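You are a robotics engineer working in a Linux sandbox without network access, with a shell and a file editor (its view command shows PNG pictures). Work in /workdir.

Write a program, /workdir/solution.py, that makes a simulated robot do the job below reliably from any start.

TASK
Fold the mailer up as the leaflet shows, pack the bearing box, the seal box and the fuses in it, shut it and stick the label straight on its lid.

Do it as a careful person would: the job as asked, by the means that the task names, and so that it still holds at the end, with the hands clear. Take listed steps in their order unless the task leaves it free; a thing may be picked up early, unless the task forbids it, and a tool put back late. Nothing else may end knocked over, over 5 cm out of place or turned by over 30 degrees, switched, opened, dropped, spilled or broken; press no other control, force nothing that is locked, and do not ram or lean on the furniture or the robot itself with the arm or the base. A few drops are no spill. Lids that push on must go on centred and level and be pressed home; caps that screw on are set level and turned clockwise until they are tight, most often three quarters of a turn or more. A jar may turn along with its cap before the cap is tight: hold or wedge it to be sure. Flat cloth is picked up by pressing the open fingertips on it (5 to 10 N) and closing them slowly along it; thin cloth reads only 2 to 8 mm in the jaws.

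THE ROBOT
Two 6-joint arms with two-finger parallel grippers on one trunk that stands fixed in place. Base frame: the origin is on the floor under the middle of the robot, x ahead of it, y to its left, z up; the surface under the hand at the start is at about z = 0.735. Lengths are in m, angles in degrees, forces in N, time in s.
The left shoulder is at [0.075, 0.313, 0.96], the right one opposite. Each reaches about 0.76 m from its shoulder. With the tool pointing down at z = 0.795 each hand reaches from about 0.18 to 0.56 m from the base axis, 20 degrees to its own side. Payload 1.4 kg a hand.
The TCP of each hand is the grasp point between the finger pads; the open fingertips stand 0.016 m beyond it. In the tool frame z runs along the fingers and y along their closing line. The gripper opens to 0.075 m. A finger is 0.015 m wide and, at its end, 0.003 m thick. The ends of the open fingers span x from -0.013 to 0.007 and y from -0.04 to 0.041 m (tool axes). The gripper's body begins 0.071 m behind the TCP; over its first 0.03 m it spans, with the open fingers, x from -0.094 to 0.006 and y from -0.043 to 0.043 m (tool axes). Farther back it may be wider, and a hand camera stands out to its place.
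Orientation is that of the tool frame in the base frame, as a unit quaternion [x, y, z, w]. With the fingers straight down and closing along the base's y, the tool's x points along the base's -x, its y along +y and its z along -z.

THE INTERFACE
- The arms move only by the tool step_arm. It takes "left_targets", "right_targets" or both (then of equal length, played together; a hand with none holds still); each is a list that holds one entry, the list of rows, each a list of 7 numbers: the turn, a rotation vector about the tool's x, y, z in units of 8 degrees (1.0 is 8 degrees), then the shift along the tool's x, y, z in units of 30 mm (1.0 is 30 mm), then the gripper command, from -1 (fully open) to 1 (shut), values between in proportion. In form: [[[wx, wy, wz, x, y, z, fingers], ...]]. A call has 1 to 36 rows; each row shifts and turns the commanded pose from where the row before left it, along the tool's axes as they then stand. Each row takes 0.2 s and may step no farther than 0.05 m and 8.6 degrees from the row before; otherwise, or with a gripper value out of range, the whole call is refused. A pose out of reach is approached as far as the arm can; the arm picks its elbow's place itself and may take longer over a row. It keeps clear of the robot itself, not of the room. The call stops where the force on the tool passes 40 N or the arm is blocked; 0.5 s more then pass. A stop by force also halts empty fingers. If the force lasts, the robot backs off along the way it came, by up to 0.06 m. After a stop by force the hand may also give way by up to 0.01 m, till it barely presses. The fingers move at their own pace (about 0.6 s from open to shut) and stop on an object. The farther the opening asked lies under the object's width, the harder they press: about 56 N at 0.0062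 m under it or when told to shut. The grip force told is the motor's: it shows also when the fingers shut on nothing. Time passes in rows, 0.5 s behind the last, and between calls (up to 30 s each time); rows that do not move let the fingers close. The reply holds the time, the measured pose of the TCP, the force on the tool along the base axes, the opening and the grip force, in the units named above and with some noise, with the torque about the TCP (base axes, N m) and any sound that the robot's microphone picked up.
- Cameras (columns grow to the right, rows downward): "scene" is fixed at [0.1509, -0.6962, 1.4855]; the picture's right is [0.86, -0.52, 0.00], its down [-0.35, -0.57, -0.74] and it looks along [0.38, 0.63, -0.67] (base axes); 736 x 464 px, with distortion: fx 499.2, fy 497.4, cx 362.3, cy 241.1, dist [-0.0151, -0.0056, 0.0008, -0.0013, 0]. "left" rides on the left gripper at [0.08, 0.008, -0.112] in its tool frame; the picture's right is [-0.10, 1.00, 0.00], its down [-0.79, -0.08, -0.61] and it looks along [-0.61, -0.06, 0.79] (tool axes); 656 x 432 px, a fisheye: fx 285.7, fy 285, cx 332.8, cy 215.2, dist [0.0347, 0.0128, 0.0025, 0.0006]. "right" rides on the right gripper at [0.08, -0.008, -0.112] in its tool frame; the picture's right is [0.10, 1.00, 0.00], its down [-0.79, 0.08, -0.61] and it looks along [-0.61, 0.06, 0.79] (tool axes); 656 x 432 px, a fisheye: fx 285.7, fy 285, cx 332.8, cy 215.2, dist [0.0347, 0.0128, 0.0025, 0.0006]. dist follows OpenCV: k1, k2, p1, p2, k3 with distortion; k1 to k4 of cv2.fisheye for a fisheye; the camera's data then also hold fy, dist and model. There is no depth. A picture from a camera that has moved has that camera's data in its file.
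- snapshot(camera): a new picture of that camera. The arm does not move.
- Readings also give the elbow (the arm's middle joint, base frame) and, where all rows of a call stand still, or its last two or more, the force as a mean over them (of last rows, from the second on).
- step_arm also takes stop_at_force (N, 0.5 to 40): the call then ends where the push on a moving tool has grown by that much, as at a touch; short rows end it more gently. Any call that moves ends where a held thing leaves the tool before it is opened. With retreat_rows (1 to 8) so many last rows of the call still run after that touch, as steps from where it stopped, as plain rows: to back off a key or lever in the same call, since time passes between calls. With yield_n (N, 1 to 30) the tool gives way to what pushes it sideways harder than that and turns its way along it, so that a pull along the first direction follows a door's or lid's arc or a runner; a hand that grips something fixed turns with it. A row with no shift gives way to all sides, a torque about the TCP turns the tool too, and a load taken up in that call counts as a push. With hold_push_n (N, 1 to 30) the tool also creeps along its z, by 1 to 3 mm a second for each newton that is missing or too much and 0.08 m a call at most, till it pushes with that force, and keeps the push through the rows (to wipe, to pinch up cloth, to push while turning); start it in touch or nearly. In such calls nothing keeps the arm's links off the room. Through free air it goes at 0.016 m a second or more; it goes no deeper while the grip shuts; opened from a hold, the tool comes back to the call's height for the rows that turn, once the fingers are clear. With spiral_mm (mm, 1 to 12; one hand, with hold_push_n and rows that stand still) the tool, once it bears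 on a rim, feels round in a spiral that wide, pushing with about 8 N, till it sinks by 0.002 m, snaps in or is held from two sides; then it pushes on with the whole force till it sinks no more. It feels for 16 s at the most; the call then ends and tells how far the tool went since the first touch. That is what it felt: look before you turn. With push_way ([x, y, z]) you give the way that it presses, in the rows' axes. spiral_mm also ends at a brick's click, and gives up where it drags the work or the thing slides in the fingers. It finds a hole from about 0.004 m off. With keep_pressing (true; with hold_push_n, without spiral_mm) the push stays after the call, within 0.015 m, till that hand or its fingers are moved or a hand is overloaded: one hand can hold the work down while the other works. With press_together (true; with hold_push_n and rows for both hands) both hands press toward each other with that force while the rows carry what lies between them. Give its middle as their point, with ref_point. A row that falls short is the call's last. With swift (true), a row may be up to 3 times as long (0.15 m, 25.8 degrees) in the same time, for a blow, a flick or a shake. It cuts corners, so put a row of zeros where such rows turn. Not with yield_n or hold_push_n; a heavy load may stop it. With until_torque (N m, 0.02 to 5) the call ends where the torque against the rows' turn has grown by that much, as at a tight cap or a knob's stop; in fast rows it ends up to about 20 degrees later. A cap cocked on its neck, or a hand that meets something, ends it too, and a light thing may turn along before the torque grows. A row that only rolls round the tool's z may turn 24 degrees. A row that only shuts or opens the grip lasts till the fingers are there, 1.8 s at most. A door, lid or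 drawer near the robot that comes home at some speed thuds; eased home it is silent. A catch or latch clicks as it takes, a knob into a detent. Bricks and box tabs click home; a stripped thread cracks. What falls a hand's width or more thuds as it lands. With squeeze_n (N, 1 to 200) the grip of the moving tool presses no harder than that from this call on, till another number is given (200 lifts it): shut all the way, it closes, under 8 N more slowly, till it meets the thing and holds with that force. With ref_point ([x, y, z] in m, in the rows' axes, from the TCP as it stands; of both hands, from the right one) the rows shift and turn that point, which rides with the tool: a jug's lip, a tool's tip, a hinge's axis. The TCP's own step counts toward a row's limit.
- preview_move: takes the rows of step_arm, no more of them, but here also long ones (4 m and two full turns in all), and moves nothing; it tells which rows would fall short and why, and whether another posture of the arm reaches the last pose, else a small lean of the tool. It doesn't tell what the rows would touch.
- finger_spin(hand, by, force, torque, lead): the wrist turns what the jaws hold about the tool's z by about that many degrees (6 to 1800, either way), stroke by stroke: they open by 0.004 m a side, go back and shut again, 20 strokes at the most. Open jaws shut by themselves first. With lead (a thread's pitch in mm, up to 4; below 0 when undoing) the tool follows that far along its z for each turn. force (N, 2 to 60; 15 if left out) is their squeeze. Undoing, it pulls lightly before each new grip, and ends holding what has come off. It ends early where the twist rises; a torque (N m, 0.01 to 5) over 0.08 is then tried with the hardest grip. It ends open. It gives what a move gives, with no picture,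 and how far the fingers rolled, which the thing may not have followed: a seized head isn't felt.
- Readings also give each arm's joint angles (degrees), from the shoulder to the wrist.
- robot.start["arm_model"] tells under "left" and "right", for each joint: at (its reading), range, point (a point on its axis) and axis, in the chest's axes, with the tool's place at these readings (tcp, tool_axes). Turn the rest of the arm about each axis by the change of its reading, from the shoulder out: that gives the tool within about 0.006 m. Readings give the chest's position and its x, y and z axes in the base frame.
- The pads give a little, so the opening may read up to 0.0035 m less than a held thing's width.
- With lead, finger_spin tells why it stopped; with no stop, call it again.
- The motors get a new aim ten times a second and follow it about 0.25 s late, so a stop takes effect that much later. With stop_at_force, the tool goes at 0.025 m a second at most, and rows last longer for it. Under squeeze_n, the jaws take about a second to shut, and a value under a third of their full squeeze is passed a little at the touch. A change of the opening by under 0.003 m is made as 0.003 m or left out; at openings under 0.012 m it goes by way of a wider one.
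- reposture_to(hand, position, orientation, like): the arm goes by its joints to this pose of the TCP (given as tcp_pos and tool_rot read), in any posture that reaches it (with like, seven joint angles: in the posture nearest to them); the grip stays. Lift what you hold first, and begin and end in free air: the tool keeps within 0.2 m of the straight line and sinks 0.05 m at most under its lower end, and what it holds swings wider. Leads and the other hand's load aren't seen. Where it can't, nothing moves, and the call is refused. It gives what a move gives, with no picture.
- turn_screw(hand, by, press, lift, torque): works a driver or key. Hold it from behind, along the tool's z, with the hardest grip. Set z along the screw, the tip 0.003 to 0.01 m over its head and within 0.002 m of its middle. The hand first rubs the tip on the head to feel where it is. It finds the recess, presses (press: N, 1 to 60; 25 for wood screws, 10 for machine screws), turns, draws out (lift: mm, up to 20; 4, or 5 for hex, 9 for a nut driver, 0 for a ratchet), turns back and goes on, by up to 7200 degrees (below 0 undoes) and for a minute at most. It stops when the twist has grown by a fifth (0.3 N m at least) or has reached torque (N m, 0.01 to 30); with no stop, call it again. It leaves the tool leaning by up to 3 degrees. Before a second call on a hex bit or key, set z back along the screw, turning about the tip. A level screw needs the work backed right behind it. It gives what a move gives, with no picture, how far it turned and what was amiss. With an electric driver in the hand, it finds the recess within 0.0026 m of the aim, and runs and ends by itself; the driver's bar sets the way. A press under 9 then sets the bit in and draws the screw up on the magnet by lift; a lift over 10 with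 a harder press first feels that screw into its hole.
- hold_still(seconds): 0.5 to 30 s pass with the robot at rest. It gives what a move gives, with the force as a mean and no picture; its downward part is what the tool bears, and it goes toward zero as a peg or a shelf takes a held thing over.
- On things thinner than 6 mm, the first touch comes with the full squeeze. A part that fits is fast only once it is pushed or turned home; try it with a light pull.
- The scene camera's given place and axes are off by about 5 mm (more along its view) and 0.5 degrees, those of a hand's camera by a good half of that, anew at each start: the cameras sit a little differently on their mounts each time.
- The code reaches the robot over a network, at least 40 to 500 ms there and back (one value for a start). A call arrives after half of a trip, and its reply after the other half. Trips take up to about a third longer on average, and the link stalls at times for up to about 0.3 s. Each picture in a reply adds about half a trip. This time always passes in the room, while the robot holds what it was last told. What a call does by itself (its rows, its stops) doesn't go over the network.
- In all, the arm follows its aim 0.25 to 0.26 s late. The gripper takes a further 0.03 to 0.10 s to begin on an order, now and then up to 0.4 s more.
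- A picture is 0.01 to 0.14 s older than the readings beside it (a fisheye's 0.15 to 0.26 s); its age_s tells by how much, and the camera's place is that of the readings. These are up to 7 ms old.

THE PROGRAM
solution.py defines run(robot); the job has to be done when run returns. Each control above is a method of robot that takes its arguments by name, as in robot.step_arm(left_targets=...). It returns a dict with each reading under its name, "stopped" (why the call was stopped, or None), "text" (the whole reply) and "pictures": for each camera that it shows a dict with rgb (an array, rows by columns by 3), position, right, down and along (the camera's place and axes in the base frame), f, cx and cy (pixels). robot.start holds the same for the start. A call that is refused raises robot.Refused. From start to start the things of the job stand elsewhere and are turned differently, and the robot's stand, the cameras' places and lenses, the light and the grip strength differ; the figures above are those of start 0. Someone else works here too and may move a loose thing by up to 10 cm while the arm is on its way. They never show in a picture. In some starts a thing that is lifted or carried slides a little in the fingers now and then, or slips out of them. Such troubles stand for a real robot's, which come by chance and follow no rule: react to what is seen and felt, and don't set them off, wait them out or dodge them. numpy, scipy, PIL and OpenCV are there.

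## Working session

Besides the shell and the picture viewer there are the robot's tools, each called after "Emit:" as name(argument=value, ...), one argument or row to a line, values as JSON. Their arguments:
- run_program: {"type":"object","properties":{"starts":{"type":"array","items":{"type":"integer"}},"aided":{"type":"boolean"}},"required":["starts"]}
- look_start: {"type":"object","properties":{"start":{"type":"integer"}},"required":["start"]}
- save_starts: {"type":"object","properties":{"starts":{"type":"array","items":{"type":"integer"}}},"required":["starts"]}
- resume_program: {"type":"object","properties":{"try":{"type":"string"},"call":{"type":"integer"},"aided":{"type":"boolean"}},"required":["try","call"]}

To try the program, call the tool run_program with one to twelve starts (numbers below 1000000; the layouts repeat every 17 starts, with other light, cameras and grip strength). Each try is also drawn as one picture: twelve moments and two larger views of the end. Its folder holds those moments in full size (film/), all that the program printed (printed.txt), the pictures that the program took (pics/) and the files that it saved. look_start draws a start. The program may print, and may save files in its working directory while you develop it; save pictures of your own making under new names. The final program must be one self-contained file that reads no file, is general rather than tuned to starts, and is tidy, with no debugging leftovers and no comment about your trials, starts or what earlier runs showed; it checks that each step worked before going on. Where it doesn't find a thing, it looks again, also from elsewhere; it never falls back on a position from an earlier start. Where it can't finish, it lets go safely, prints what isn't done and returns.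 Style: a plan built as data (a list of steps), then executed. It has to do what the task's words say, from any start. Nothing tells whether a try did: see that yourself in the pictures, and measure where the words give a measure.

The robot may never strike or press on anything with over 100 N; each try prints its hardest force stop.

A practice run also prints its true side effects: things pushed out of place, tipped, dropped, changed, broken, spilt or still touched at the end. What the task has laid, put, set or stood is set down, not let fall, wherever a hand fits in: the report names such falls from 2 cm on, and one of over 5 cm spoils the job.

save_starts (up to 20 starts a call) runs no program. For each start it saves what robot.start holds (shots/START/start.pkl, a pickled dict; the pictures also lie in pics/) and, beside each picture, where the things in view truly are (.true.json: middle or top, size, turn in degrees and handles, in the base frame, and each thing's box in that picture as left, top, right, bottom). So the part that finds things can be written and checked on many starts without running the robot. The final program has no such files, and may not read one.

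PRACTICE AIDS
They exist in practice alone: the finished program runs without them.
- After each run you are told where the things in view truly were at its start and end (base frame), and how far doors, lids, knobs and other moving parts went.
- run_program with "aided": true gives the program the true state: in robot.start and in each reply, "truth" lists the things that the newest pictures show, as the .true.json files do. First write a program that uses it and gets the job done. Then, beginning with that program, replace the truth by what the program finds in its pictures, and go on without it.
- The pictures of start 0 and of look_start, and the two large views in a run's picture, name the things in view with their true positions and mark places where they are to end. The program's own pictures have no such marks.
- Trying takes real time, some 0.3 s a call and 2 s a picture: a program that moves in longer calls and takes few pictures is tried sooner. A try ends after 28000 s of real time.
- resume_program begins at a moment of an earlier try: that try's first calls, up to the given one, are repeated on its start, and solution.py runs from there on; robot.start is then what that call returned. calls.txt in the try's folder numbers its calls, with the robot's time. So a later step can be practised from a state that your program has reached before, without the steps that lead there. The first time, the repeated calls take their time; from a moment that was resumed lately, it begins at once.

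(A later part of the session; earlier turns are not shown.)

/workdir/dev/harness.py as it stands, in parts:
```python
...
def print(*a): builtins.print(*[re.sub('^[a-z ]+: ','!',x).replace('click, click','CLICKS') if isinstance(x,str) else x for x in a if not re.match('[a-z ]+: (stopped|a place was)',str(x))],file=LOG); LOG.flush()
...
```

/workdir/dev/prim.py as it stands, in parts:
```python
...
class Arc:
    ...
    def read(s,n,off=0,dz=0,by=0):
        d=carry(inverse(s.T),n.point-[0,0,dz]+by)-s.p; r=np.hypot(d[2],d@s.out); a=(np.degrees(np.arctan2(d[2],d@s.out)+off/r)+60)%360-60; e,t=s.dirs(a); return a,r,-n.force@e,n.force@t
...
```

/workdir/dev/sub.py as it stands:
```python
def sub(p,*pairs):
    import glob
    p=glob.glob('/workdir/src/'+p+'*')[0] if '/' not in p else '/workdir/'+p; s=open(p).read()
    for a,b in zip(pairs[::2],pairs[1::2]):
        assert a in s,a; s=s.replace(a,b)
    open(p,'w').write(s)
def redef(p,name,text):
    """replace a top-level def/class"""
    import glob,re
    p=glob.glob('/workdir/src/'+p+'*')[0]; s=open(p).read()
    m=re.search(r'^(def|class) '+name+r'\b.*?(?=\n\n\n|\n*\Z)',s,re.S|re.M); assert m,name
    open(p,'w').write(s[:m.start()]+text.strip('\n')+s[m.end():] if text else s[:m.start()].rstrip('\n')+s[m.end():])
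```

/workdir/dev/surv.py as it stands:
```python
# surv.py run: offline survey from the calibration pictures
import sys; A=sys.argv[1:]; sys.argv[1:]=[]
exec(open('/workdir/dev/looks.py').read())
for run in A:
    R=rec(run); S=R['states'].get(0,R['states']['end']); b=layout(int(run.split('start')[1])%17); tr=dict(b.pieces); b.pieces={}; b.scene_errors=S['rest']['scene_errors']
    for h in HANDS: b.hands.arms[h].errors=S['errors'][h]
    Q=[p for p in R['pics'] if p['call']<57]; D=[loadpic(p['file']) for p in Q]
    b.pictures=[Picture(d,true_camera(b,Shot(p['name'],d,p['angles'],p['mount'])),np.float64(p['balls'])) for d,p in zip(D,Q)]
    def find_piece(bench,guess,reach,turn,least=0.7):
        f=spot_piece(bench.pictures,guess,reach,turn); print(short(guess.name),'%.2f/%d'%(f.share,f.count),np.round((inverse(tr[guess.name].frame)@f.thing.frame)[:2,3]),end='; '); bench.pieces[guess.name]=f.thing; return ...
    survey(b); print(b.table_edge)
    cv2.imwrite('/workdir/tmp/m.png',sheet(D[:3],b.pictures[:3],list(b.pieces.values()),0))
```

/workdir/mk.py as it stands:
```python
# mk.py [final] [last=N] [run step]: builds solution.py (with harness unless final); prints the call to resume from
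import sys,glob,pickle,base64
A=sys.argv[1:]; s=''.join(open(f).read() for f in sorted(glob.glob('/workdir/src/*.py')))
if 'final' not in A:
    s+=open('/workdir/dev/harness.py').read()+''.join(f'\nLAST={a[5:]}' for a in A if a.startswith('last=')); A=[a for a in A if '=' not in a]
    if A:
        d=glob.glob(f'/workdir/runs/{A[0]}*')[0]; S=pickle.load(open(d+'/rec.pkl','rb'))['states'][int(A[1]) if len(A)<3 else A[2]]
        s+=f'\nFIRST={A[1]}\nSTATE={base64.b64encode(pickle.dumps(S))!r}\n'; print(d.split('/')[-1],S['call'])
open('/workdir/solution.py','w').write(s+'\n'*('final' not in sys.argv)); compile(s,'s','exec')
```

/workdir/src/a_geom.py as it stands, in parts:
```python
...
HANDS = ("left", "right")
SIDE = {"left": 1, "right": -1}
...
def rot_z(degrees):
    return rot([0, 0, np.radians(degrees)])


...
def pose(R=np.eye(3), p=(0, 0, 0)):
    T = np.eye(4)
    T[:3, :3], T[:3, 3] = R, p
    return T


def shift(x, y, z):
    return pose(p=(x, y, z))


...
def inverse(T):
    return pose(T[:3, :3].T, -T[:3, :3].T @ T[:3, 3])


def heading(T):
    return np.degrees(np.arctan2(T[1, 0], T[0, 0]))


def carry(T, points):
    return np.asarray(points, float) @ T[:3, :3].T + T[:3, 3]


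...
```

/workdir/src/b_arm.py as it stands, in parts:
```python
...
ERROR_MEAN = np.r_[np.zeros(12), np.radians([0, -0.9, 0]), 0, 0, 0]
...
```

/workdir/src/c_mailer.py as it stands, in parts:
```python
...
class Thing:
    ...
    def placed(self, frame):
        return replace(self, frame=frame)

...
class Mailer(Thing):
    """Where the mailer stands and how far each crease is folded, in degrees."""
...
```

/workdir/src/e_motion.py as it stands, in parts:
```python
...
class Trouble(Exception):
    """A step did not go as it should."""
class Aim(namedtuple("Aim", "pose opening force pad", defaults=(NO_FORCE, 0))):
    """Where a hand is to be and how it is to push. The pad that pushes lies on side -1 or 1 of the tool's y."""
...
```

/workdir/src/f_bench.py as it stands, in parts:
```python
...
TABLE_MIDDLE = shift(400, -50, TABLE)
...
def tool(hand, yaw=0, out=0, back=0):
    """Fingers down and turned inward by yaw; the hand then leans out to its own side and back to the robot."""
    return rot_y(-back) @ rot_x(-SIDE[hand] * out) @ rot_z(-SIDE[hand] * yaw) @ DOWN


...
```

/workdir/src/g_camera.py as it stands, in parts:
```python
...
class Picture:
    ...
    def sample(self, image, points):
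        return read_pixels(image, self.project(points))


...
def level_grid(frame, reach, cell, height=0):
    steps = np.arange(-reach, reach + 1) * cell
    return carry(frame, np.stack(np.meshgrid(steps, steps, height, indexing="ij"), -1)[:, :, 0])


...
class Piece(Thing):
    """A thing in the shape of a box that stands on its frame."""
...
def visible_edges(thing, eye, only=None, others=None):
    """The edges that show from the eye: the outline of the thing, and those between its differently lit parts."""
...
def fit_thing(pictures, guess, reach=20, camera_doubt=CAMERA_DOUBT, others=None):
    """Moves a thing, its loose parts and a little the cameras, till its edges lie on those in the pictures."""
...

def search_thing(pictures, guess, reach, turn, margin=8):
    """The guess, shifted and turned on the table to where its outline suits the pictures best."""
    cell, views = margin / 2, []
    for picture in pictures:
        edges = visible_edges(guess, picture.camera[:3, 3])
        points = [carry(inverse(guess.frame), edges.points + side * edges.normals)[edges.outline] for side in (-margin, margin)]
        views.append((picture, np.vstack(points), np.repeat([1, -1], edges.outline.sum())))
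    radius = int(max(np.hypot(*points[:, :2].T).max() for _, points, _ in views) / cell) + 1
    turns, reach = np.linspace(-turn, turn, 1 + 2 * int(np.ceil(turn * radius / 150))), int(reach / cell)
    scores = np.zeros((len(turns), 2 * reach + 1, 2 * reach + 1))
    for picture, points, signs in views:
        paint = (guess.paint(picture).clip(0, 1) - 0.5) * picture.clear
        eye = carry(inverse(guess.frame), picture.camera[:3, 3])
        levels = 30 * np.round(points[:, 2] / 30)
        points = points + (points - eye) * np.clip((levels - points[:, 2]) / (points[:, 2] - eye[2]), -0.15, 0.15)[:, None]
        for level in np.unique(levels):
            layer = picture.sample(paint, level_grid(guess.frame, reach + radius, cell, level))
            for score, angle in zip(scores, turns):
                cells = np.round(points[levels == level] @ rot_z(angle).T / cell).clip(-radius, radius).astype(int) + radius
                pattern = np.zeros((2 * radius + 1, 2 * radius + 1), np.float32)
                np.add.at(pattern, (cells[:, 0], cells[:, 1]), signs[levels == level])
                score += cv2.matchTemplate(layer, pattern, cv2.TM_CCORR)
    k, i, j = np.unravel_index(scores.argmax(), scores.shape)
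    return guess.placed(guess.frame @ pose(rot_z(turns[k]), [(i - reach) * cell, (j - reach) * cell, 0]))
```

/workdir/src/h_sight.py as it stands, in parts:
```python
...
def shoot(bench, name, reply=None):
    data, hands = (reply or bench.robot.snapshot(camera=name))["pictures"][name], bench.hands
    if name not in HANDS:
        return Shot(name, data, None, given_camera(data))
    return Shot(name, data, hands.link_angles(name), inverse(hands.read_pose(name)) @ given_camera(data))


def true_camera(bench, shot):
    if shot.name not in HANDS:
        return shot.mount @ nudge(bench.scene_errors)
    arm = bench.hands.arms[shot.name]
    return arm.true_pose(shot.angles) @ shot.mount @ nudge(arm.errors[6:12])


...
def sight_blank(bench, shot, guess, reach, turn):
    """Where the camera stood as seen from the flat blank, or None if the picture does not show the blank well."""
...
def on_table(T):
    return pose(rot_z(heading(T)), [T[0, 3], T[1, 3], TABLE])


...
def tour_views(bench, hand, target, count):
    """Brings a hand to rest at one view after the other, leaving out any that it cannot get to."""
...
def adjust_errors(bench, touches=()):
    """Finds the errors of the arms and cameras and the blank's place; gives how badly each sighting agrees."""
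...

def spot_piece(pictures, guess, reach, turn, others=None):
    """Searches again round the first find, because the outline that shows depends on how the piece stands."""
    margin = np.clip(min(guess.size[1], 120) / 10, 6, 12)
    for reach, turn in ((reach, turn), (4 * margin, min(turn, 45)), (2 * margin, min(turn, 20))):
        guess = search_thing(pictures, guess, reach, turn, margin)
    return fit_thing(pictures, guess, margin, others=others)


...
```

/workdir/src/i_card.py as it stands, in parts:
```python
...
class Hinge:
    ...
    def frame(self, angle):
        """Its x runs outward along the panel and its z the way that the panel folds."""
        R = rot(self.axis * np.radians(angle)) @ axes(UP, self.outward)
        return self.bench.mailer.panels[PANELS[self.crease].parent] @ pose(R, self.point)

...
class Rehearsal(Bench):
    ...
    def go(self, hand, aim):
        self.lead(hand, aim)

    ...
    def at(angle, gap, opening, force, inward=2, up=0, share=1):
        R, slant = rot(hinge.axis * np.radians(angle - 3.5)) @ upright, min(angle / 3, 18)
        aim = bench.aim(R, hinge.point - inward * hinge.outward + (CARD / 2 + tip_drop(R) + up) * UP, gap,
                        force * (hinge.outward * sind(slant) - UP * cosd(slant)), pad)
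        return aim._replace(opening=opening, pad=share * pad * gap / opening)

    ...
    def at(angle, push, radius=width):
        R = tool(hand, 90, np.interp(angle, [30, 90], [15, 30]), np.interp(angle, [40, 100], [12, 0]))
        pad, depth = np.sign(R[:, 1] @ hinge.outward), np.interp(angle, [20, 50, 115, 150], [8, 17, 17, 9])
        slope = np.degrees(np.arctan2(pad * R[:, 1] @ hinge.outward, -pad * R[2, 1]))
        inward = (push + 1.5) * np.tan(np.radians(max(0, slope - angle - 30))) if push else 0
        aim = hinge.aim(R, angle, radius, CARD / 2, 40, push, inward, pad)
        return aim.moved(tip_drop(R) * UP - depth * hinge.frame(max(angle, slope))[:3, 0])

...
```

```bash
cd /workdir && cat src/k_plan.py src/f_bench.py; cat dev/harness.py
```

```text
# ---------------------------------------------------------------- the plan

@dataclass
class Step:
    """An action, the folds that it must leave as (least, most) degrees, any further check, and the folds that it fixes for good."""
    name: str
    action: partial
    folds: dict = field(default_factory=dict)
    check: partial = None
    fixes: dict = field(default_factory=dict)
    tries: int = 4
    rehearsal: partial = None
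    place: tuple = (370, -65)
    mishaps: list = ()

    def is_done(self, bench):
        return (all(low <= bench.mailer.folds[name] <= high for name, (low, high) in self.folds.items())
                and (self.check is None or self.check(bench)))


BoxStep = partial(Step, place=(400, -50))
ANY, LIFTED, SQUARE = (-90, 180), (11, 110), (68, 110)
PLAN = [
    Step("lift the front wall", partial(pinch_up, hand="right", crease="front wall", along=-55, width=58.2,
                                        lean={"yaw": 90}, press=22, squeeze=14), {"front wall": LIFTED}, tries=6),
    Step("fold the front wall up", sweep_front_wall, {"front wall": (85, 110), "left front ear": ANY, "right front ear": ANY}),
    Step("lift the right back ear", partial(pinch_up, hand="right", crease="right back ear", along=82, width=52.75,
                                            lean={"back": 8}, press=17, squeeze=7), {"right back ear": LIFTED}, tries=6),
    Step("fold the right back ear in", fold_right_back_ear, {"right back ear": SQUARE}),
    Step("fold the back wall up and its left ear in", fold_back_wall, {"back wall": (31, 110), "left back ear": SQUARE}),
    *(Step(f"fold the {side} front ear in", partial(fold_front_ear, hand=side), {side + " front ear": SQUARE}) for side in HANDS),
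    *(Step(f"crease the {side} side", partial(crease_side, hand=side), {side + " outer wall": LIFTED}) for side in HANDS[::-1]),
    *(BoxStep(f"lock the {side} side wall", partial(lock_side, hand=side), {side + " outer wall": (78, 110)},
              partial(is_locked, side=side), {**side_wall(side), "front wall": 89}, tries=8,
              mishaps=[side_wall(side, 50, 35, 70), side_wall(side, 15, 0, 0)]) for side in HANDS),
    *(BoxStep("pack the " + name, partial(pack, name=name), check=partial(is_packed, name=name), tries=6,
           rehearsal=partial(reach_berth, name=name)) for name in ITEMS),
    *(BoxStep(f"fold the {side} lid wing", partial(fold_wing, hand=side), {side + " lid wing": (85, 125)},
              fixes={side + " lid wing": 95}) for side in HANDS[::-1]),
    BoxStep("fold the tuck flap", fold_tuck_flap, {"tuck flap": (42, 110)}),
    BoxStep("tuck the lid in", tuck_lid_in, {"lid": (70, 110)}, fixes={"tuck flap": 90, "back wall": 91}),
    BoxStep("press the lid home", press_lid, {"lid": (87, 110)}),
    BoxStep("lay the label on the lid", stick_label, check=is_labelled, rehearsal=lay_label),
    BoxStep("press the label on", smooth_label, {"lid": (87, 110)}, is_labelled),
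]


def back_off(bench):
    """Takes all push off the hands, opens them and draws them back."""
    hands = bench.hands
    for hand in HANDS:
        with suppress(Trouble):
            now = hands.state(hand).pushing(NO_FORCE)
            hands.arms[hand].load = NO_BALLS
            if Obstacles(bench.solids()).gaps(hand_balls(now.pose, now.opening)).min() < 25:
                opened = now.opened(min(now.opening + 16, FULL_OPENING)).moved(3 * UP)
                bench.lead(hand, now.moved(3 * UP), opened, opened, opened.drawn_back(40).moved(10 * UP))


def carry_out(bench, step):
    for bench.attempt in range(step.tries):
        try:
            make_room(bench, step.rehearsal or step.action, step.place)
            step.action(bench)
        except Trouble as trouble:
            print(f"{step.name}: {trouble}")
            back_off(bench)
        inspect(bench, step.folds, step.mishaps)
        if step.is_done(bench):
            bench.mailer = bench.mailer.folded(step.fixes).doubting(step.fixes, 0.3)
            bench.fixed.update(step.fixes)
            return
    raise Trouble(f"it did not work in {step.tries} tries")


def run(robot):
    bench, left = Bench(robot), list(PLAN)
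    try:
        calibrate(bench)
        survey(bench)
        feel_table(bench)
        while left:
            carry_out(bench, left[0])
            del left[0]
    except Trouble as trouble:
        back_off(bench)
        print(f"Stopped, because {trouble}. Not done: {'; '.join(step.name for step in left)}.")

# ---------------------------------------------------------------- the bench

TABLE = 735.0
TABLE_MIDDLE = shift(400, -50, TABLE)
ROBOT_SOLIDS = {"table": block(shift(600, 0, TABLE - 50), 1200, 3000, 50),
                "platform": block(shift(0, 0, 800), 296, 820, 52),
                "column": block(shift(-60, 0, 850), 200, 260, 900)}
# Where things may be till they are found.
UNSEEN_SOLIDS = {"low things": block(shift(600, 0, TABLE), 1200, 3000, 85),
                 "tall things": block(shift(760, 0, TABLE), 400, 3000, 400)}


def tool(hand, yaw=0, out=0, back=0):
    """Fingers down and turned inward by yaw; the hand then leans out to its own side and back to the robot."""
    return rot_y(-back) @ rot_x(-SIDE[hand] * out) @ rot_z(-SIDE[hand] * yaw) @ DOWN


class Bench:
    """The hands and what is known of the things before them."""

    def __init__(self, robot):
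        self.robot = robot
        self.hands = Hands(robot)
        self.scene_errors = np.zeros(6)
        self.chance = np.random.default_rng(0)
        self.mailer = Mailer(TABLE_MIDDLE)
        self.pieces = {}
        self.unseen = dict(UNSEEN_SOLIDS)
        self.table_edge = self.label_lean = None
        self.pictures, self.sightings = [], []
        self.fixed, self.locked, self.attempt = set(), set(), 0

    def solids(self, *but):
        solids = {**ROBOT_SOLIDS, **self.unseen}
        for thing in (self.mailer, *self.pieces.values()):
            solids.update(thing.solids())
        return {name: solid for name, solid in solids.items() if name not in but}

    def expect(self, folds):
        self.mailer = self.mailer.folded(folds).doubting([name for name in folds if name not in self.fixed and "wall top" not in name], 4)

    def balls(self, hand):
        return arm_balls(self.hands.arms[hand], self.hands.angles[hand], self.hands.aims[hand].opening)

    def posture(self, hand, T, margin=2.5):
        return self.hands.arms[hand].angles_for(T, READY_POSTURE * [-SIDE[hand], 1, 1, 1, 1, 1], margin)

    def ease(self, hand, aim, obstacles):
        """How freely a hand takes up an aim: the least of its gaps in mm and of the leeway of its joints in degrees."""
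        arm, (q, miss) = self.hands.arms[hand], self.posture(hand, aim.pose)
        gaps = obstacles.arm_gaps(arm, q, aim.opening) + 7 * np.isin([*obstacles.names, "body"], ["table", "board", "base"])
        return min(gaps.min(), arm.leeway(q) - 2) - miss

    def go(self, hand, aim):
        """Takes a hand through free air to this aim."""
        hands = self.hands
        if max(*apart(aim.pose, hands.aims[hand].pose), abs(aim.opening - hands.aims[hand].opening)) < 0.5:
            return
        end, miss = self.posture(hand, aim.pose)
        opening = max(aim.opening, hands.aims[hand].opening)
        route = miss < 8 and find_route(hands.arms[hand], hands.angles[hand], end, opening,
                                        Obstacles(self.solids()), self.balls(OTHER[hand]))
        if not route:
            raise Trouble(f"the {hand} hand finds no way to its aim")
        hands.swing(hand, route, aim)

    def lead(self, hand, *aims, pace=5, squeeze=None):
        self.hands.move(pace, squeeze, **{hand: list(aims)})

    def glance(self, *cameras):
        """Makes sure that the mailer is still in its place."""
        mailer = self.mailer
        fit = fit_thing(take_pictures(self, *cameras), replace(mailer, doubts=np.r_[1, 3, 3, mailer.doubts[3:] / 2]), 8)
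        if fit.count < 0.55 * (fit.expected - 20):
            raise Trouble("the mailer has moved")
        self.mailer = replace(fit.thing, doubts=mailer.doubts)

    def aim(self, R, point, opening=0, force=NO_FORCE, pad=0):
        return aim_in(self.mailer.frame, R, point, opening, force, pad)




# ======== dev harness (never part of the final file)
import pickle, time, traceback, builtins, base64
np.set_printoptions(precision=1,suppress=True,linewidth=200)
LOG=open('log.txt','w'); REC=dict(states={},pics=[],looks=[],calls=[])
def print(*a): builtins.print(*[re.sub('^[a-z ]+: ','!',x).replace('click, click','CLICKS') if isinstance(x,str) else x for x in a if not re.match('[a-z ]+: (stopped|a place was)',str(x))],file=LOG); LOG.flush()
def brief(l):
    for a,b in (('; the commanded.*',''),(' hand out of reach, approached as far as the arm can.*?\\(',' OOR('),("the arm would meet the robot's ",''),('stopped in row ','STOP r'),('the force on the tool passed its limit at ',''),(' \\(the readings are.*',''),('the arm was | hand| \\(hand on something outside\\)',''),('short by ','')): l=re.sub(a,b,l)
    return l[:70]
def short(n): return ''.join(w[0] for w in n.split())
def iv(v): return ','.join('%.0f'%(x+0.001) for x in v).replace('-0,','0,')
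class Spy:
    def __init__(s,robot): s.robot=robot; s.start=robot.start; s.Refused=robot.Refused; s.calls=0; s.th={}; s.seen={}; s.note(robot.start); s.time=0
    def note(s,r):
        for t in r.get('truth',[]): s.th[t['name']]=t; s.seen[t['name']]=s.calls
        REC['calls'].append((s.calls,r.get('truth',[])))
    def fresh(s,n=0): return {k:t for k,t in s.th.items() if s.seen[k]>=s.calls-n}
    def __getattr__(s,name):
        def call(**kw):
            s.calls+=1
            try: r=getattr(s.robot,name)(**kw); s.note(r)
            except s.Refused as e: print(f' >>[{s.calls}] REFUSED',name,str(e)[:80]); raise
            if name!='snapshot':
                s.time=r.get('time',0)
                for l in r['text'].split('\n'):
                    if not l.startswith(('time','left_','right_','chest','left joints','right joints','left force','right force','stops so far')): print(f' >>[{s.calls}]',brief(l))
            return r
        return call
def true_frame(t,a=90): return getattr(B,'off',np.eye(4))@pose(rot_z(t['yaw']+a),1000*np.array(t['centre']))
def versus(b,n,tol=4):
    th=b.robot.fresh(n); o=''
    if 'mailer' in th:
        D=inverse(b.mailer.frame)@true_frame(th['mailer']); e=[*D[:2,3],heading(D)]
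        if max(abs(e[0]),abs(e[1]),2*abs(e[2]))>tol*0.9 or th['mailer']['tilt']>1: o+=f" M{iv(e)}"+f" t{th['mailer']['tilt']}"*(th['mailer']['tilt']>1)
    return o+''.join(f" {short(k[7:])}={t['now']:.0f}({b.mailer.folds[k[7:]]:.0f})" for k,t in th.items() if 'now' in t and k[7:] in CREASES and abs(t['now']-b.mailer.folds[k[7:]])>tol+3)
def plain(t): return type(t).__name__,{k:v for k,v in vars(t).items() if k!='panels'}
def state_of(b): return dict(errors={h:a.errors for h,a in b.hands.arms.items()},mailer=plain(b.mailer),pieces={n:plain(p) for n,p in b.pieces.items()},call=b.robot.calls,
    hands={k:getattr(b.hands,k).copy() for k in ('command','angles','heading')},aims={h:tuple(a) for h,a in b.hands.aims.items()},
    rest={k:v for k,v in vars(b).items() if k not in ('robot','hands','mailer','pieces','pictures','chance','sightings','unseen')})
def restore(b,S):
    mk=lambda p:globals()[p[0]](**p[1]); b.robot.calls=S['call']
    for h in HANDS: b.hands.arms[h].errors=S['errors'][h]; b.hands.take_readings(h)
    b.mailer=mk(S['mailer']); b.pieces={n:mk(p) for n,p in S['pieces'].items()}; vars(b).update(S['rest'],unseen={})
def wrap(name,after,owner=None):
    f=getattr(owner,name) if owner else globals()[name]
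    def g(*a,**k):
        before=state_of(B) if name in LOOKS else None
        try: r=f(*a,**k)
        except Trouble as e: r=e
        if before: REC['looks'].append(dict(before,name=name,args=[x for x in a[1:] if isinstance(x,(str,dict,list))],end=B.robot.calls,truth=B.robot.fresh(B.robot.calls-before['call']-1)))
        after(r,*a,**k)
        if isinstance(r,Trouble): raise r
        return r
    setattr(owner,name,g) if owner else globals().update({name:g})
LOOKS=('inspect','glance','find_item','see_closely','is_labelled')
def said(tag,n):
    def after(r,*a,**k):
        o=versus(B,n)
        if o or isinstance(r,Trouble): print(f'  {tag}[{B.robot.calls}]{o}')
    return after
def piece_vs(p):
    t=B.robot.th.get(p.name)
    if not t: return ' ?'
    D=inverse(p.frame)@true_frame(t,0); e=[*D[:2,3],D[2,3]-p.size[2]/2,(heading(D)+45)%90-45]
    return f' {short(p.name)}:{iv(e)}'+f" t{t['tilt']}"*(t['tilt']>3) if max(map(abs,e))>2.5 or t['tilt']>3 else ''
def saw(r,*a,**k):
    o=' FAIL' if isinstance(r,Trouble) else piece_vs(r)
    if o: print(f'  saw[{B.robot.calls}]{o}')
def played(r,H,tracks,**k):
    M=inverse(B.mailer.frame); o=f'    [{B.robot.calls}]'
    for h in tracks:
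        n=H.state(h); o+=f" {h[0]}{iv(carry(M,n.point))} d{iv(M[:3,:3]@(n.point-H.aims[h].point))} F{iv(M[:3,:3]@n.force)} w{n.opening:.1f}"+f" R{(R:=np.linalg.norm(H.reply[h+'_ft_force'])):.0f}"*int(R>24)
    th=B.robot.fresh(); f=[x.name for x in traceback.extract_stack() if x.name not in ('g','played','move','lead','swing','braced')][-1]
    print(o,f+versus(B,0))
def hook():
    wrap('inspect',said('insp',2)); wrap('glance',said('glance',0),Bench); wrap('find_item',saw); wrap('see_closely',saw); wrap('play',played,Hands)
    wrap('develop',lambda p,b,shot:REC['pics'].append(dict(call=b.robot.calls,name=shot.name,camera=p.camera,angles=shot.angles,mount=shot.mount,balls=np.float32(np.vstack([arm_balls(b.hands.arms[h],b.hands.link_angles(h),b.hands.opening(h)) for h in HANDS])))))
def where(b,n):
    t=b.robot.th.get(n); m=b.robot.th.get('mailer')
    if not t or not m: return ''
    D=inverse(true_frame(m))@true_frame(t); return f" {short(n)}@{iv([*D[:3,3],(heading(D)+90)%180-90])} t{t['tilt']}"
def run(robot):
    global B; B=b=Bench(Spy(robot)); hook(); k=first=globals().get('FIRST',0)
    try:
        if 'STATE' in globals(): restore(b,pickle.loads(base64.b64decode(STATE)))
        else:
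            calibrate(b); o=versus(b,99,1); tm=b.robot.th.get('mailer'); tm=tm and on_table(true_frame(tm))
            if tm is not None: b.off=b.mailer.frame@inverse(tm)
            survey(b); z=[a.errors[17] for a in b.hands.arms.values()]; feel_table(b); o+=' dz'+iv(np.subtract([a.errors[17] for a in b.hands.arms.values()],z)); print(f'# survey[{b.robot.calls}]{o} edge {b.table_edge:.0f}'+''.join(piece_vs(p) for n,p in b.pieces.items() if n in (*ITEMS,'label')))
        for k,step in list(enumerate(PLAN))[first:globals().get('LAST',99)+1]:
            REC['states'][k]=state_of(b); print(f'-{k}')
            carry_out(b,step); th=b.robot.th
            print(f"#{k}[{b.robot.calls}] @{iv([*b.mailer.frame[:2,3],heading(b.mailer.frame)])}",*[f"{short(n)}={th.get('mailer '+n,{}).get('now',-99):.0f}" for n in step.folds],''.join(where(b,n) for n in (*ITEMS,'label') if n in step.name))
        k='all'
    except Trouble as e: print('# STOPPED',e)
    except Exception: print('# CRASH',traceback.format_exc()[-700:])
    REC['states']['end']=state_of(b); pickle.dump(REC,open('rec.pkl','wb')); builtins.print('reached',k,'cpu %.0f'%time.process_time())
```

```bash
cd /workdir && export OMP_NUM_THREADS=1 OPENBLAS_NUM_THREADS=1 && cat > tmp/t11.py <<'E'
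import sys; sys.argv[1:]=['072_start4']
exec(open('/workdir/dev/surv.py').read())
t=tr['fuses']; print(t.size, t.frame[:3,3], heading(t.frame))
rel=lambda s:(np.round(inverse(t.frame)@s.frame[:,3])[:3],round(heading(inverse(t.frame)@s.frame)))
s=Piece(TABLE_MIDDLE@shift(0,0,9),'fuses')
for r,tn in((560,90),(24,90),(24,90),(12,20)):
    s=search_thing(b.pictures,s,r,tn,6); print(rel(s))
s=search_thing(b.pictures,t,24,90,6); print('from true',rel(s))
E
python tmp/t11.py
```

```text
bb 0.98/505 [2. 1.]; sb 0.97/379 [2. 1.]; f 0.38/139 [14. 16.]; b 0.87/1381 [-1. -0.]; f 0.58/556 [ 2. -1.]; l 0.76/352 [-2.  1.]; l 0.99/851 [ 2. -2.]; 228.0
(62, 30, 22) [483. 309. 744.] -61.0
(array([11., 16.,  0.]), 111)
(array([ 9., 12.,  0.]), 111)
(array([ 9., 12.,  0.]), 111)
(array([ 9., 12.,  0.]), 111)
from true (array([0., 0., 0.]), 0)
```

```bash
cd /workdir && export OMP_NUM_THREADS=1 OPENBLAS_NUM_THREADS=1 && python - <<'E'
import sys; sys.path.insert(0,'dev')
from sub import *
redef('h_','spot_piece','''def spot_piece(pictures, guess, reach, turn, others=None):
    """Searches again round the first find, because the outline that shows depends on where the piece stands."""
    margin = np.clip(min(guess.size[1], 120) / 10, 6, 12)
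    for reach in (reach, 4 * margin):
        guess = search_thing(pictures, guess, reach, turn, margin)
    return fit_thing(pictures, guess, margin, others=others)
''')
redef('g_','search_thing','''def search_thing(pictures, guess, reach, turn, margin=8):
    """The guess, shifted and turned on the table to where its outline suits the pictures best."""
    cell, to_guess = margin / 2, inverse(guess.frame)

    def outline(picture, angle):
        edges = visible_edges(guess.placed(guess.frame @ pose(rot_z(angle))), picture.camera[:3, 3])
        points = np.vstack([(edges.points + side * edges.normals)[edges.outline] for side in (-margin, margin)])
        return carry(to_guess, points), np.repeat([1, -1], edges.outline.sum())

    radius = int(max(np.hypot(*outline(picture, 0)[0][:, :2].T).max(initial=0) for picture in pictures) / cell) + 1
    turns, reach = np.linspace(-turn, turn, 1 + 2 * int(np.ceil(turn * radius / 150))), int(reach / cell)
    scores = np.zeros((len(turns), 2 * reach + 1, 2 * reach + 1))
    for picture in pictures:
        paint, layers = (guess.paint(picture).clip(0, 1) - 0.5) * picture.clear, {}
        eye = carry(to_guess, picture.camera[:3, 3])
        for score, angle in zip(scores, turns):
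            points, signs = outline(picture, angle)
            levels = 30 * np.round(points[:, 2] / 30)
            points += (points - eye) * np.clip((levels - points[:, 2]) / (points[:, 2] - eye[2]), -0.15, 0.15)[:, None]
            cells = np.round(points[:, :2] / cell).clip(-radius, radius).astype(int) + radius
            for level in np.unique(levels):
                if level not in layers:
                    layers[level] = picture.sample(paint, level_grid(guess.frame, reach + radius, cell, level))
                pattern = np.zeros((2 * radius + 1, 2 * radius + 1), np.float32)
                np.add.at(pattern, tuple(cells[levels == level].T), signs[levels == level])
                score += cv2.matchTemplate(layers[level], pattern, cv2.TM_CCORR)
    k, i, j = np.unravel_index(scores.argmax(), scores.shape)
    return guess.placed(guess.frame @ pose(rot_z(turns[k]), [(i - reach) * cell, (j - reach) * cell, 0]))
''')
E
python mk.py >/dev/null; time python dev/surv.py 072_start4 072_start3 072_start8 072_start9; ls runs | tr '\n' ' ' | tail -c 900; cat dev/looks.py
```

```text
bb 0.98/505 [2. 1.]; sb 0.97/379 [2. 1.]; f 1.00/372 [1. 1.]; b 0.87/1381 [-1. -0.]; f 0.59/566 [ 1. -1.]; l 0.76/352 [-2.  1.]; l 0.99/851 [ 2. -2.]; 228.0
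bb 0.85/292 [8. 1.]; sb 0.82/252 [8. 4.]; f 0.87/338 [9. 3.]; b 0.85/1193 [-8. -3.]; f 0.65/556 [-11.  -7.]; l 0.91/373 [-14.  -3.]; l 0.90/1122 [-10.  -8.]; 168.0
bb 0.96/273 [ 2. -1.]; sb 0.91/254 [3. 0.]; f 0.91/311 [ 3. -0.]; b 0.81/943 [-2. -0.]; f 0.55/568 [-7. -1.]; l 0.81/367 [-9.  1.]; l 0.95/1018 [-5. -8.]; 173.0
bb 0.94/390 [-2.  2.]; sb 0.92/287 [-1.  1.]; f 0.87/239 [-1.  2.]; b 0.92/1194 [ 2. -1.]; f 0.63/696 [ 1. -2.]; l 0.77/374 [-7. -0.]; l 0.97/1055 [-3.  2.]; 173.0
0_start0 011_start0 012_start0 013_start0 013_start5 014_start0 015_start0 016_start0 017_start0 018_start0 019_start0 020_start0 021_start0 022_start0 023_start0 024_start0 025_start0 026_start0 027_start0 028_start0 029_start0 030_start0 031_start0 032_start0 033_start0 034_start0 035_start0 036_start0 037_start0 038_start0 039_start0 040_start0 041_start0 042_start0 043_start0 044_start0 045_start0 046_start0 047_start0 048_start0 049_start0 050_start0 051_start0 052_start0 053_start0 054_start0 055_start0 056_start0 057_start0 058_start0 059_start0 059_start5 060_start0 061_start0 062_start0 063_start0 064_start0 065_start1 065_start3 065_start4 065_start8 066_start0 067_start1 067_start3 067_start4 067_start8 068_start8 069_start1 069_start3 069_start4 069_start9 070_start0 071_start1 072_start3 072_start4 072_start8 072_start9 073_start9 074_start9 075_start9 076_start8 077_start8 # offline replay of recorded looks
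exec(open('/workdir/dev/env.py').read())
def short(n): return ''.join(w[0] for w in n.split())
def rec(run):
    d=glob.glob(f'/workdir/runs/{run}*')[0]; R=pickle.load(open(d+'/rec.pkl','rb')); fs=sorted(glob.glob(d+'/pics/*.png'),key=lambda f:int(f.split('/')[-1].split('_')[0]))
    fs=[f for f in fs if not f.split('/')[-1].startswith('000')][-len(R['pics']):]
    for p,f in zip(R['pics'],fs): p['file']=f; assert p['name'] in f,(p['name'],f)
    return R
def pics_of(R,l):
    P=[p for p in R['pics'] if l['call']<p['call']<=l['end']]; D=[loadpic(p['file']) for p in P]
    return D,[Picture(d,p['camera'],np.float64(p['balls'])) for d,p in zip(D,P)]
def mailer_of(l): return Mailer(**l['mailer'][1])
def true_mailer(l):
    m=mailer_of(l); t=l['truth']
    if 'mailer' in t: m=m.placed(pose(rot_z(t['mailer']['yaw']+90),[*1000*np.array(t['mailer']['centre'][:2]),TABLE]))
    return m.folded({k[7:]:v['now'] for k,v in t.items() if k[7:] in CREASES})
def sheet(D,P,things,crop=1.1,w=500):
    return np.hstack([cv2.resize(draw(d,p,things,crop=crop),(w,int(w*.645)),interpolation=cv2.INTER_AREA) for d,p in zip(D,P)])
if __name__=='__main__' and len(sys.argv)>2:
    R=rec(sys.argv[1]); rows=[]
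    for c in sys.argv[2:]:
        l=[l for l in R['looks'] if l['end']==int(c)][0]; D,P=pics_of(R,l); r=sheet(D[:3],P[:3],[true_mailer(l)]); rows.append(np.pad(r,((0,0),(0,1500-r.shape[1]),(0,0))))
    cv2.imwrite('/workdir/tmp/m.png',np.vstack(rows))
def bench_at(run,S):
    b=Bench(Fake(int(glob.glob(f'/workdir/runs/{run}*')[0].split('start')[-1])%17)); mk=lambda p:globals()[p[0]](**p[1])
    for h in HANDS: b.hands.arms[h].errors=S['errors'][h]; b.hands.aims[h]=Aim(*S['aims'][h])
    for k,v in S['hands'].items(): setattr(b.hands,k,dict(v))
    b.mailer=mk(S['mailer']); b.pieces={n:mk(p) for n,p in S['pieces'].items()}; vars(b).update(S['rest']); return b
def look_at(R,c): return [l for l in R['looks'] if l['end']==c][0]
real	0m43.163s
user	0m43.149s
sys	0m0.389s
```

```bash
cd /workdir && cat src/e_motion.py src/b_arm.py
```

```text
# ---------------------------------------------------------------- moving the hands

NO_FORCE = np.zeros(3)


class Trouble(Exception):
    """A step did not go as it should."""


class Aim(namedtuple("Aim", "pose opening force pad", defaults=(NO_FORCE, 0))):
    """Where a hand is to be and how it is to push. The pad that pushes lies on side -1 or 1 of the tool's y."""

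    @property
    def point(self):
        return carry(self.pose, [0, self.pad * self.opening / 2, 0])

    def moved(self, by):
        return self._replace(pose=shift(*by) @ self.pose)

    def drawn_back(self, by):
        return self._replace(pose=self.pose @ shift(0, 0, -by))

    def opened(self, opening):
        return self._replace(opening=opening)

    def pushing(self, force):
        return self._replace(force=np.array(force, float))

    def toward(self, goal, t):
        return Aim(between(self.pose, goal.pose, t), *(a + t * (b - a) for a, b in zip(self[1:], goal[1:])))


def aim_in(frame, R, point, opening, force=NO_FORCE, pad=0):
    return Aim(frame @ pose(R, point) @ shift(0, -pad * opening / 2, 0), opening, frame[:3, :3] @ force, pad)


class Hands:
    """Moves the fingertips to true places. The joints are soft, so a push is made by aiming beyond the place."""

    def __init__(self, robot):
        self.robot = robot
        self.reply = robot.start
        self.arms = {hand: Arm(robot.start, hand) for hand in HANDS}
        self.command, self.angles, self.led, self.aims = {}, {}, {}, {}
        self.heading = {hand: np.zeros(6) for hand in HANDS}
        self.adrift, self.clicks = set(HANDS), 0
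        for hand in HANDS:
            self.take_readings(hand)

    def read_pose(self, hand):
        R = Rotation.from_quat(self.reply[hand + "_tool_rot"]).as_matrix()
        return pose(R, 1000 * np.array(self.reply[hand + "_tcp_pos"])) @ TIP

    def read_angles(self, hand):
        return self.arms[hand].read_angles(self.read_pose(hand), np.radians(self.reply[hand + "_joint angles"])[JOINTS])

    def opening(self, hand):
        return 1000 * self.reply[hand + "_grip_width"]

    def take_readings(self, hand):
        self.command[hand], self.angles[hand] = self.read_pose(hand), self.read_angles(hand)
        opening = self.aims[hand].opening if hand in self.aims else self.opening(hand)
        self.aims[hand] = Aim(self.arms[hand].true_pose(self.angles[hand]), opening)

    def torque(self, hand):
        q = self.read_angles(hand)
        return JOINT_STIFFNESS * (self.arms[hand].read_angles(self.command[hand], q) - q - JOINT_LAG * self.heading[hand])

    def link_angles(self, hand):
        return self.read_angles(hand) - self.give(hand, self.torque(hand))

    def state(self, hand):
        """Where the hand truly is and how it pushes."""
        q, aim, weight = self.link_angles(hand), self.aims[hand], 1 / (JOINT_STIFFNESS * JOINT_LAG)
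        force = np.linalg.lstsq(self.levers(hand, q, aim) * weight[:, None], self.torque(hand) * weight, rcond=None)[0]
        return Aim(self.arms[hand].true_pose(q), self.opening(hand), force, aim.pad)

    def levers(self, hand, q, aim):
        T, joint_axes, points = self.arms[hand].chain(q)
        return cross(joint_axes, aim._replace(pose=T).point - points)

    def give(self, hand, torque):
        """How far the links stay behind their motors."""
        return LOAD_FLEX * torque + JOINT_BACKLASH * np.clip(self.heading[hand] + torque / 400, -1, 1)

    def lead(self, hand, q, aim):
        """The pose to command for this aim. A push is eased where the arm would count as blocked or as meeting the body."""
        arm, torque = self.arms[hand], self.levers(hand, q, aim) @ aim.force
        for share in 0.96 ** np.arange(40):
            self.led[hand] = (q + JOINT_LAG * self.heading[hand] + share * torque / JOINT_STIFFNESS
                              + self.give(hand, share * torque))
            command = arm.chain(self.led[hand])[0]
            distance, angle = apart(command, arm.chain(q)[0])
            if not aim.force.any() or (distance < min(24 + 4.9 * share * np.linalg.norm(aim.force), 135) and angle < 24
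                                       and body_gap(arm, self.led[hand], aim.opening) > 5):
                break
        return command

    def row(self, hand, q, aim):
        self.heading[hand] = np.clip(self.heading[hand] + (q - self.angles[hand]) / np.radians(0.1), -1, 1)
        command = self.lead(hand, q, aim)
        step = TIP @ inverse(self.command[hand]) @ command @ inverse(TIP)
        turn, slide = np.degrees(rotvec(step[:3, :3])), step[:3, 3]
        share = 1 / max(1, np.linalg.norm(turn) / 8.4, np.linalg.norm(slide) / 48)
        self.command[hand] = self.command[hand] @ inverse(TIP) @ nudge(share * np.r_[np.radians(turn), slide]) @ TIP
        self.angles[hand], self.aims[hand] = q, aim
        return np.r_[share * turn / 8, share * slide / 30, np.clip(1 - 2 * aim.opening / FULL_OPENING, -1, 1)].tolist()

    def send(self, tracks, **options):
        """Makes one call, and gives how many of its rows were run."""
        rows, beliefs = [], [(dict(self.command), dict(self.angles), dict(self.aims))]
        for entries in zip(*tracks.values()):
            rows.append([self.row(hand, *entry) for hand, entry in zip(tracks, entries)])
            beliefs.append((dict(self.command), dict(self.angles), dict(self.aims)))
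        try:
            self.reply = self.robot.step_arm(**{hand + "_targets": [list(own)] for hand, own in zip(tracks, zip(*rows))}, **options)
        except self.robot.Refused as refusal:
            self.command, self.angles, self.aims = beliefs[0]
            raise Trouble(str(refusal)) from None
        self.clicks += self.reply["text"].count("click")
        cut = re.search(r"(?:stopped in|out of reach.*?) row (\d+)", self.reply["text"])
        if cut:
            self.command, self.angles, self.aims = beliefs[int(cut[1])]
            self.adrift.update(HANDS)
        return int(cut[1]) if cut else len(rows)

    def play(self, tracks, **options):
        """Runs lists of (joint angles, aim), one entry for each row. It goes on where card slips off the pads."""
        total, done = max(map(len, tracks.values())), 0
        while done < total:
            rows = range(done, min(done + 36, total))
            done += self.send({hand: [track[min(i, len(track) - 1)] for i in rows] for hand, track in tracks.items()}, **options)
            if stopped := self.reply["stopped"]:
                harmless = "left the tool" in stopped and not any(len(arm.load) for arm in self.arms.values())
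                total, tracks = max(total, done + 1), {hand: [(self.angles[hand], self.aims[hand])] for hand in HANDS} | tracks
                self.adrift.update(HANDS)
                for hand in sorted(HANDS, key=lambda hand: self.aims[hand].force[2]) if harmless else ():
                    self.anchor(hand)
                for hand in self.adrift:
                    self.take_readings(hand)
                if not harmless:
                    raise Trouble(stopped)
            elif "out of reach" in self.reply["text"]:
                raise Trouble("a place was out of reach")

    def anchor(self, hand):
        """After a stop the commanded pose is known only roughly. Naming it outright makes it exact again."""
        tcp = self.command[hand] @ inverse(TIP)
        with suppress(self.robot.Refused):
            self.reply = self.robot.reposture_to(hand=hand, position=(tcp[:3, 3] / 1000).tolist(), like=self.reply[hand + "_joint angles"],
                                                 orientation=Rotation.from_matrix(tcp[:3, :3]).as_quat().tolist())
            self.adrift = set(HANDS) if self.reply["stopped"] else self.adrift - {hand}

    def move(self, pace=10, squeeze=None, **ways):
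        """Leads each hand straight through its aims, by about pace mm a row; two hands keep in step."""
        tracks = {hand: [(self.angles[hand], self.aims[hand])] for hand in ways}
        for leg in range(max(map(len, ways.values()))):
            ends = {hand: (tracks[hand][-1][1], way[min(leg, len(way) - 1)]) for hand, way in ways.items()}
            count = int(np.ceil(max(max(*np.divide(apart(a.pose, b.pose), (pace, min(pace, 6))), 0.5,
                                        np.linalg.norm(a.force - b.force) / 4, abs(a.opening - b.opening) / (1.5 * pace))
                                    for a, b in ends.values())))
            for hand, (begin, end) in ends.items():
                for i in range(1, count + 1):
                    aim = begin.toward(end, i / count)
                    q, miss = self.arms[hand].angles_for(aim.pose, tracks[hand][-1][0])
                    if miss > 8:
                        raise Trouble(f"the {hand} hand cannot reach its aim")
                    tracks[hand].append((q, aim))
        self.play({hand: track[1:] for hand, track in tracks.items()}, **({"squeeze_n": squeeze} if squeeze else {}))

    def swing(self, hand, postures, goal):
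        """Leads a hand by its joints through free air. The jaws move only at the end."""
        arm, track = self.arms[hand], []
        for a, b in zip([self.angles[hand], *postures], postures):
            distance, angle = apart(arm.chain(a)[0], arm.chain(b)[0])
            count = int(np.ceil(max(distance / 36, angle / 7, np.degrees(np.abs(b - a).max()) / 7, 0.5)))
            shares = np.cumsum([0.5] + [1] * (count - 1) + [0.4, 0.1, 0])
            track += [a + (b - a) * share / shares[-1] for share in shares]
        on_the_way = goal.opened(self.aims[hand].opening)
        self.play({hand: [(q, on_the_way) for q in track[:-4]] + [(q, goal) for q in track[-4:]]})
        if hand in self.adrift:
            self.anchor(hand)

    def wait(self, seconds):
        self.reply = self.robot.hold_still(seconds=seconds)


# ---------------------------------------------------------------- the arms

JOINTS = [0, 1, 3, 4, 5, 6]
TIP = shift(0, 0, 16)
FULL_OPENING = 75.0
NO_BALLS = np.zeros((0, 4))
LINK_MASSES = np.array([1.4, 1.0, 0.47, 0.4, 0.75])
JOINT_FLEX = np.radians([0, 0.04, 0.0, 0.29, 0.26, 0])
JOINT_PLAY = np.radians([0, 0, 0, 0.09, 0.07, 0])
JOINT_BACKLASH = np.radians([0.13, 0.02, 0, 0.01, 0.02, 0.02])
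JOINT_LAG = np.radians([0.14, 0.35, 0.2, 0.32, 0.27, 0.22])
JOINT_STIFFNESS = 1000 * np.array([80, 80, 80, 10.5, 10, 10])
LOAD_FLEX = np.radians([0.035, 0.035, 0.035, 0.28, 0.28, 0.28]) / 1000
STRAIGHT_ELBOW = np.radians(18)
READY_POSTURE = np.radians([25, 35, 80, 55, 90, 0])
# The errors of an arm: joint offsets, then turn and shift of its camera, then of its base.
ERROR_MEAN = np.r_[np.zeros(12), np.radians([0, -0.9, 0]), 0, 0, 0]
ERROR_SPREAD = np.r_[np.radians([0.6, 0.5, 0.5, 4, 3, 4]), [0.005] * 3, [2.2] * 3,
                     np.radians([0.3, 0.4, 0.1]), 14, 8, 6]


def cross(a, b):
    return a[..., [1, 2, 0]] * b[..., [2, 0, 1]] - a[..., [2, 0, 1]] * b[..., [1, 2, 0]]


class Arm:
    """Kinematics of one arm, as its motors read it and as it truly stands."""

    def __init__(self, start, name):
        model = start["arm_model"][name]
        chest = pose(np.array(start["chest axes"]).T, 1000 * np.array(start["chest position"]))
        self.name = name
        self.at = np.radians(model["at"])[JOINTS]
        self.limits = np.radians(model["range"])[JOINTS]
        self.limits[2, 0] = max(self.limits[2, 0], STRAIGHT_ELBOW)
        self.points = carry(chest, 1000 * np.array(model["point"])[JOINTS])
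        self.axes = unit(np.array(model["axis"])[JOINTS] @ chest[:3, :3].T)
        tool = chest @ pose(np.array(model["tool_axes"]).T, 1000 * np.array(model["tcp"]))
        self.tool = pose(Rotation.from_matrix(tool[:3, :3]).as_matrix(), tool[:3, 3]) @ TIP
        self.errors = ERROR_MEAN.copy()
        self.load = NO_BALLS

    def chain(self, q):
        """The fingertip pose, the joint axes and points on them at these joint angles."""
        R, t = np.eye(3), np.zeros(3)
        joint_axes, points = np.empty((6, 3)), np.empty((6, 3))
        for i in range(6):
            joint_axes[i], points[i] = R @ self.axes[i], R @ self.points[i] + t
            R = R @ rot(self.axes[i] * (q[i] - self.at[i]))
            t = points[i] - R @ self.points[i]
        return pose(R, t) @ self.tool, joint_axes, points

    def sag(self, q):
        T, joint_axes, p = self.chain(q)
        centres = np.array([(p[1] + p[2]) / 2, (p[2] + p[3]) / 2, (p[3] + p[4]) / 2, p[5], carry(T, [-44, 0, -101])])
        moments = np.array([LINK_MASSES[max(j - 1, 0):] @ (centres[max(j - 1, 0):] - p[j]) for j in range(6)])
        torque = 0.00981 * (joint_axes[:, 1] * moments[:, 0] - joint_axes[:, 0] * moments[:, 1])
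        return JOINT_FLEX * torque + JOINT_PLAY * np.tanh(torque / 0.05)

    def base(self, errors):
        foot = pose(p=self.points[0])
        return foot @ nudge(errors[12:]) @ inverse(foot)

    def true_pose(self, q):
        return self.base(self.errors) @ self.chain(q + self.errors[:6] + self.sag(q))[0]

    def leeway(self, q):
        """Degrees left to the nearest joint stop."""
        return np.degrees(np.minimum(q - self.limits[:, 0], self.limits[:, 1] - q).min())

    def _solve(self, T, q, low, high, rounds):
        for _ in range(rounds):
            F, joint_axes, points = self.chain(q)
            miss = np.concatenate([T[:3, 3] - F[:3, 3], 200 * rotvec(T[:3, :3] @ F[:3, :3].T)])
            if miss @ miss < 1e-4:
                break
            J = np.hstack([cross(joint_axes, F[:3, 3] - points), 200 * joint_axes]).T
            step = np.linalg.solve(J.T @ J + 30 * np.eye(6), J.T @ miss)
            q = np.clip(q + step * min(1, 0.4 / np.abs(step).max()), low, high)
        return q, np.sqrt(miss @ miss)

    def read_angles(self, T, q):
        """The joint angles at which the motors read this fingertip pose."""
        return self._solve(T, q, -np.pi, np.pi, 8)[0]

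    def angles_for(self, T, q, margin=2.5, rounds=25):
        """Joint readings near q that truly put the fingertips at T, and by how much they miss."""
        goal = inverse(self.base(self.errors)) @ T
        low, high = self.limits[:, 0] + np.radians(margin), self.limits[:, 1] - np.radians(margin)
        for _ in range(2):
            extra = self.errors[:6] + self.sag(q)
            q, miss = self._solve(goal, q + extra, low + extra, high + extra, rounds)
            q = q - extra
        return q, miss
```

```bash
cd /workdir && export OMP_NUM_THREADS=1 OPENBLAS_NUM_THREADS=1 && python - <<'E'
import sys; sys.path.insert(0,'dev')
from sub import *
redef('h_','calibrate','''def sight_from_all_sides(bench):
    sightings = []

    def sight(name):
        reach, turn = (110, 20) if sightings else (400, 180)
        sighting = sight_blank(bench, shoot(bench, name), bench.mailer, reach, turn)
        if sighting and not sightings:
            bench.mailer = Mailer(on_table(sighting.picture.camera @ inverse(sighting.place)))
        if sighting:
            sightings.append(sighting)

    rests = {hand: Aim(pose(tool(hand, out=15, back=5), carry(TABLE_MIDDLE, [-60, SIDE[hand] * 330, 230])), 0) for hand in HANDS}
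    for hand in HANDS:
        bench.go(hand, rests[hand])
    for name in ("scene", *HANDS):
        sight(name)
    for hand in HANDS:
        for _ in tour_views(bench, hand, carry(bench.mailer.frame, [50, 0, 0]), 8):
            sight(hand)
        bench.go(hand, rests[hand])
    return sightings


def calibrate(bench):
    """Finds the flat blank and uses it as the target by which the errors of both arms are measured."""
    for _ in range(3):
        for arm in bench.hands.arms.values():
            arm.errors, bench.scene_errors = ERROR_MEAN, np.zeros(6)
        sightings = bench.sightings = sight_from_all_sides(bench)
        while all(sum(s.shot.name == hand for s in sightings) >= 7 for hand in HANDS):
            misses = adjust_errors(bench)
            if misses.max() < 6:
                for sighting in sightings:
                    sighting.picture.camera = true_camera(bench, sighting.shot)
                bench.pictures = [sighting.picture for sighting in sightings]
                return
            del sightings[misses.argmax()]
    raise Trouble("the pictures do not agree on where the blank lies")
''')
E
python mk.py
```

```text
(no output)
```

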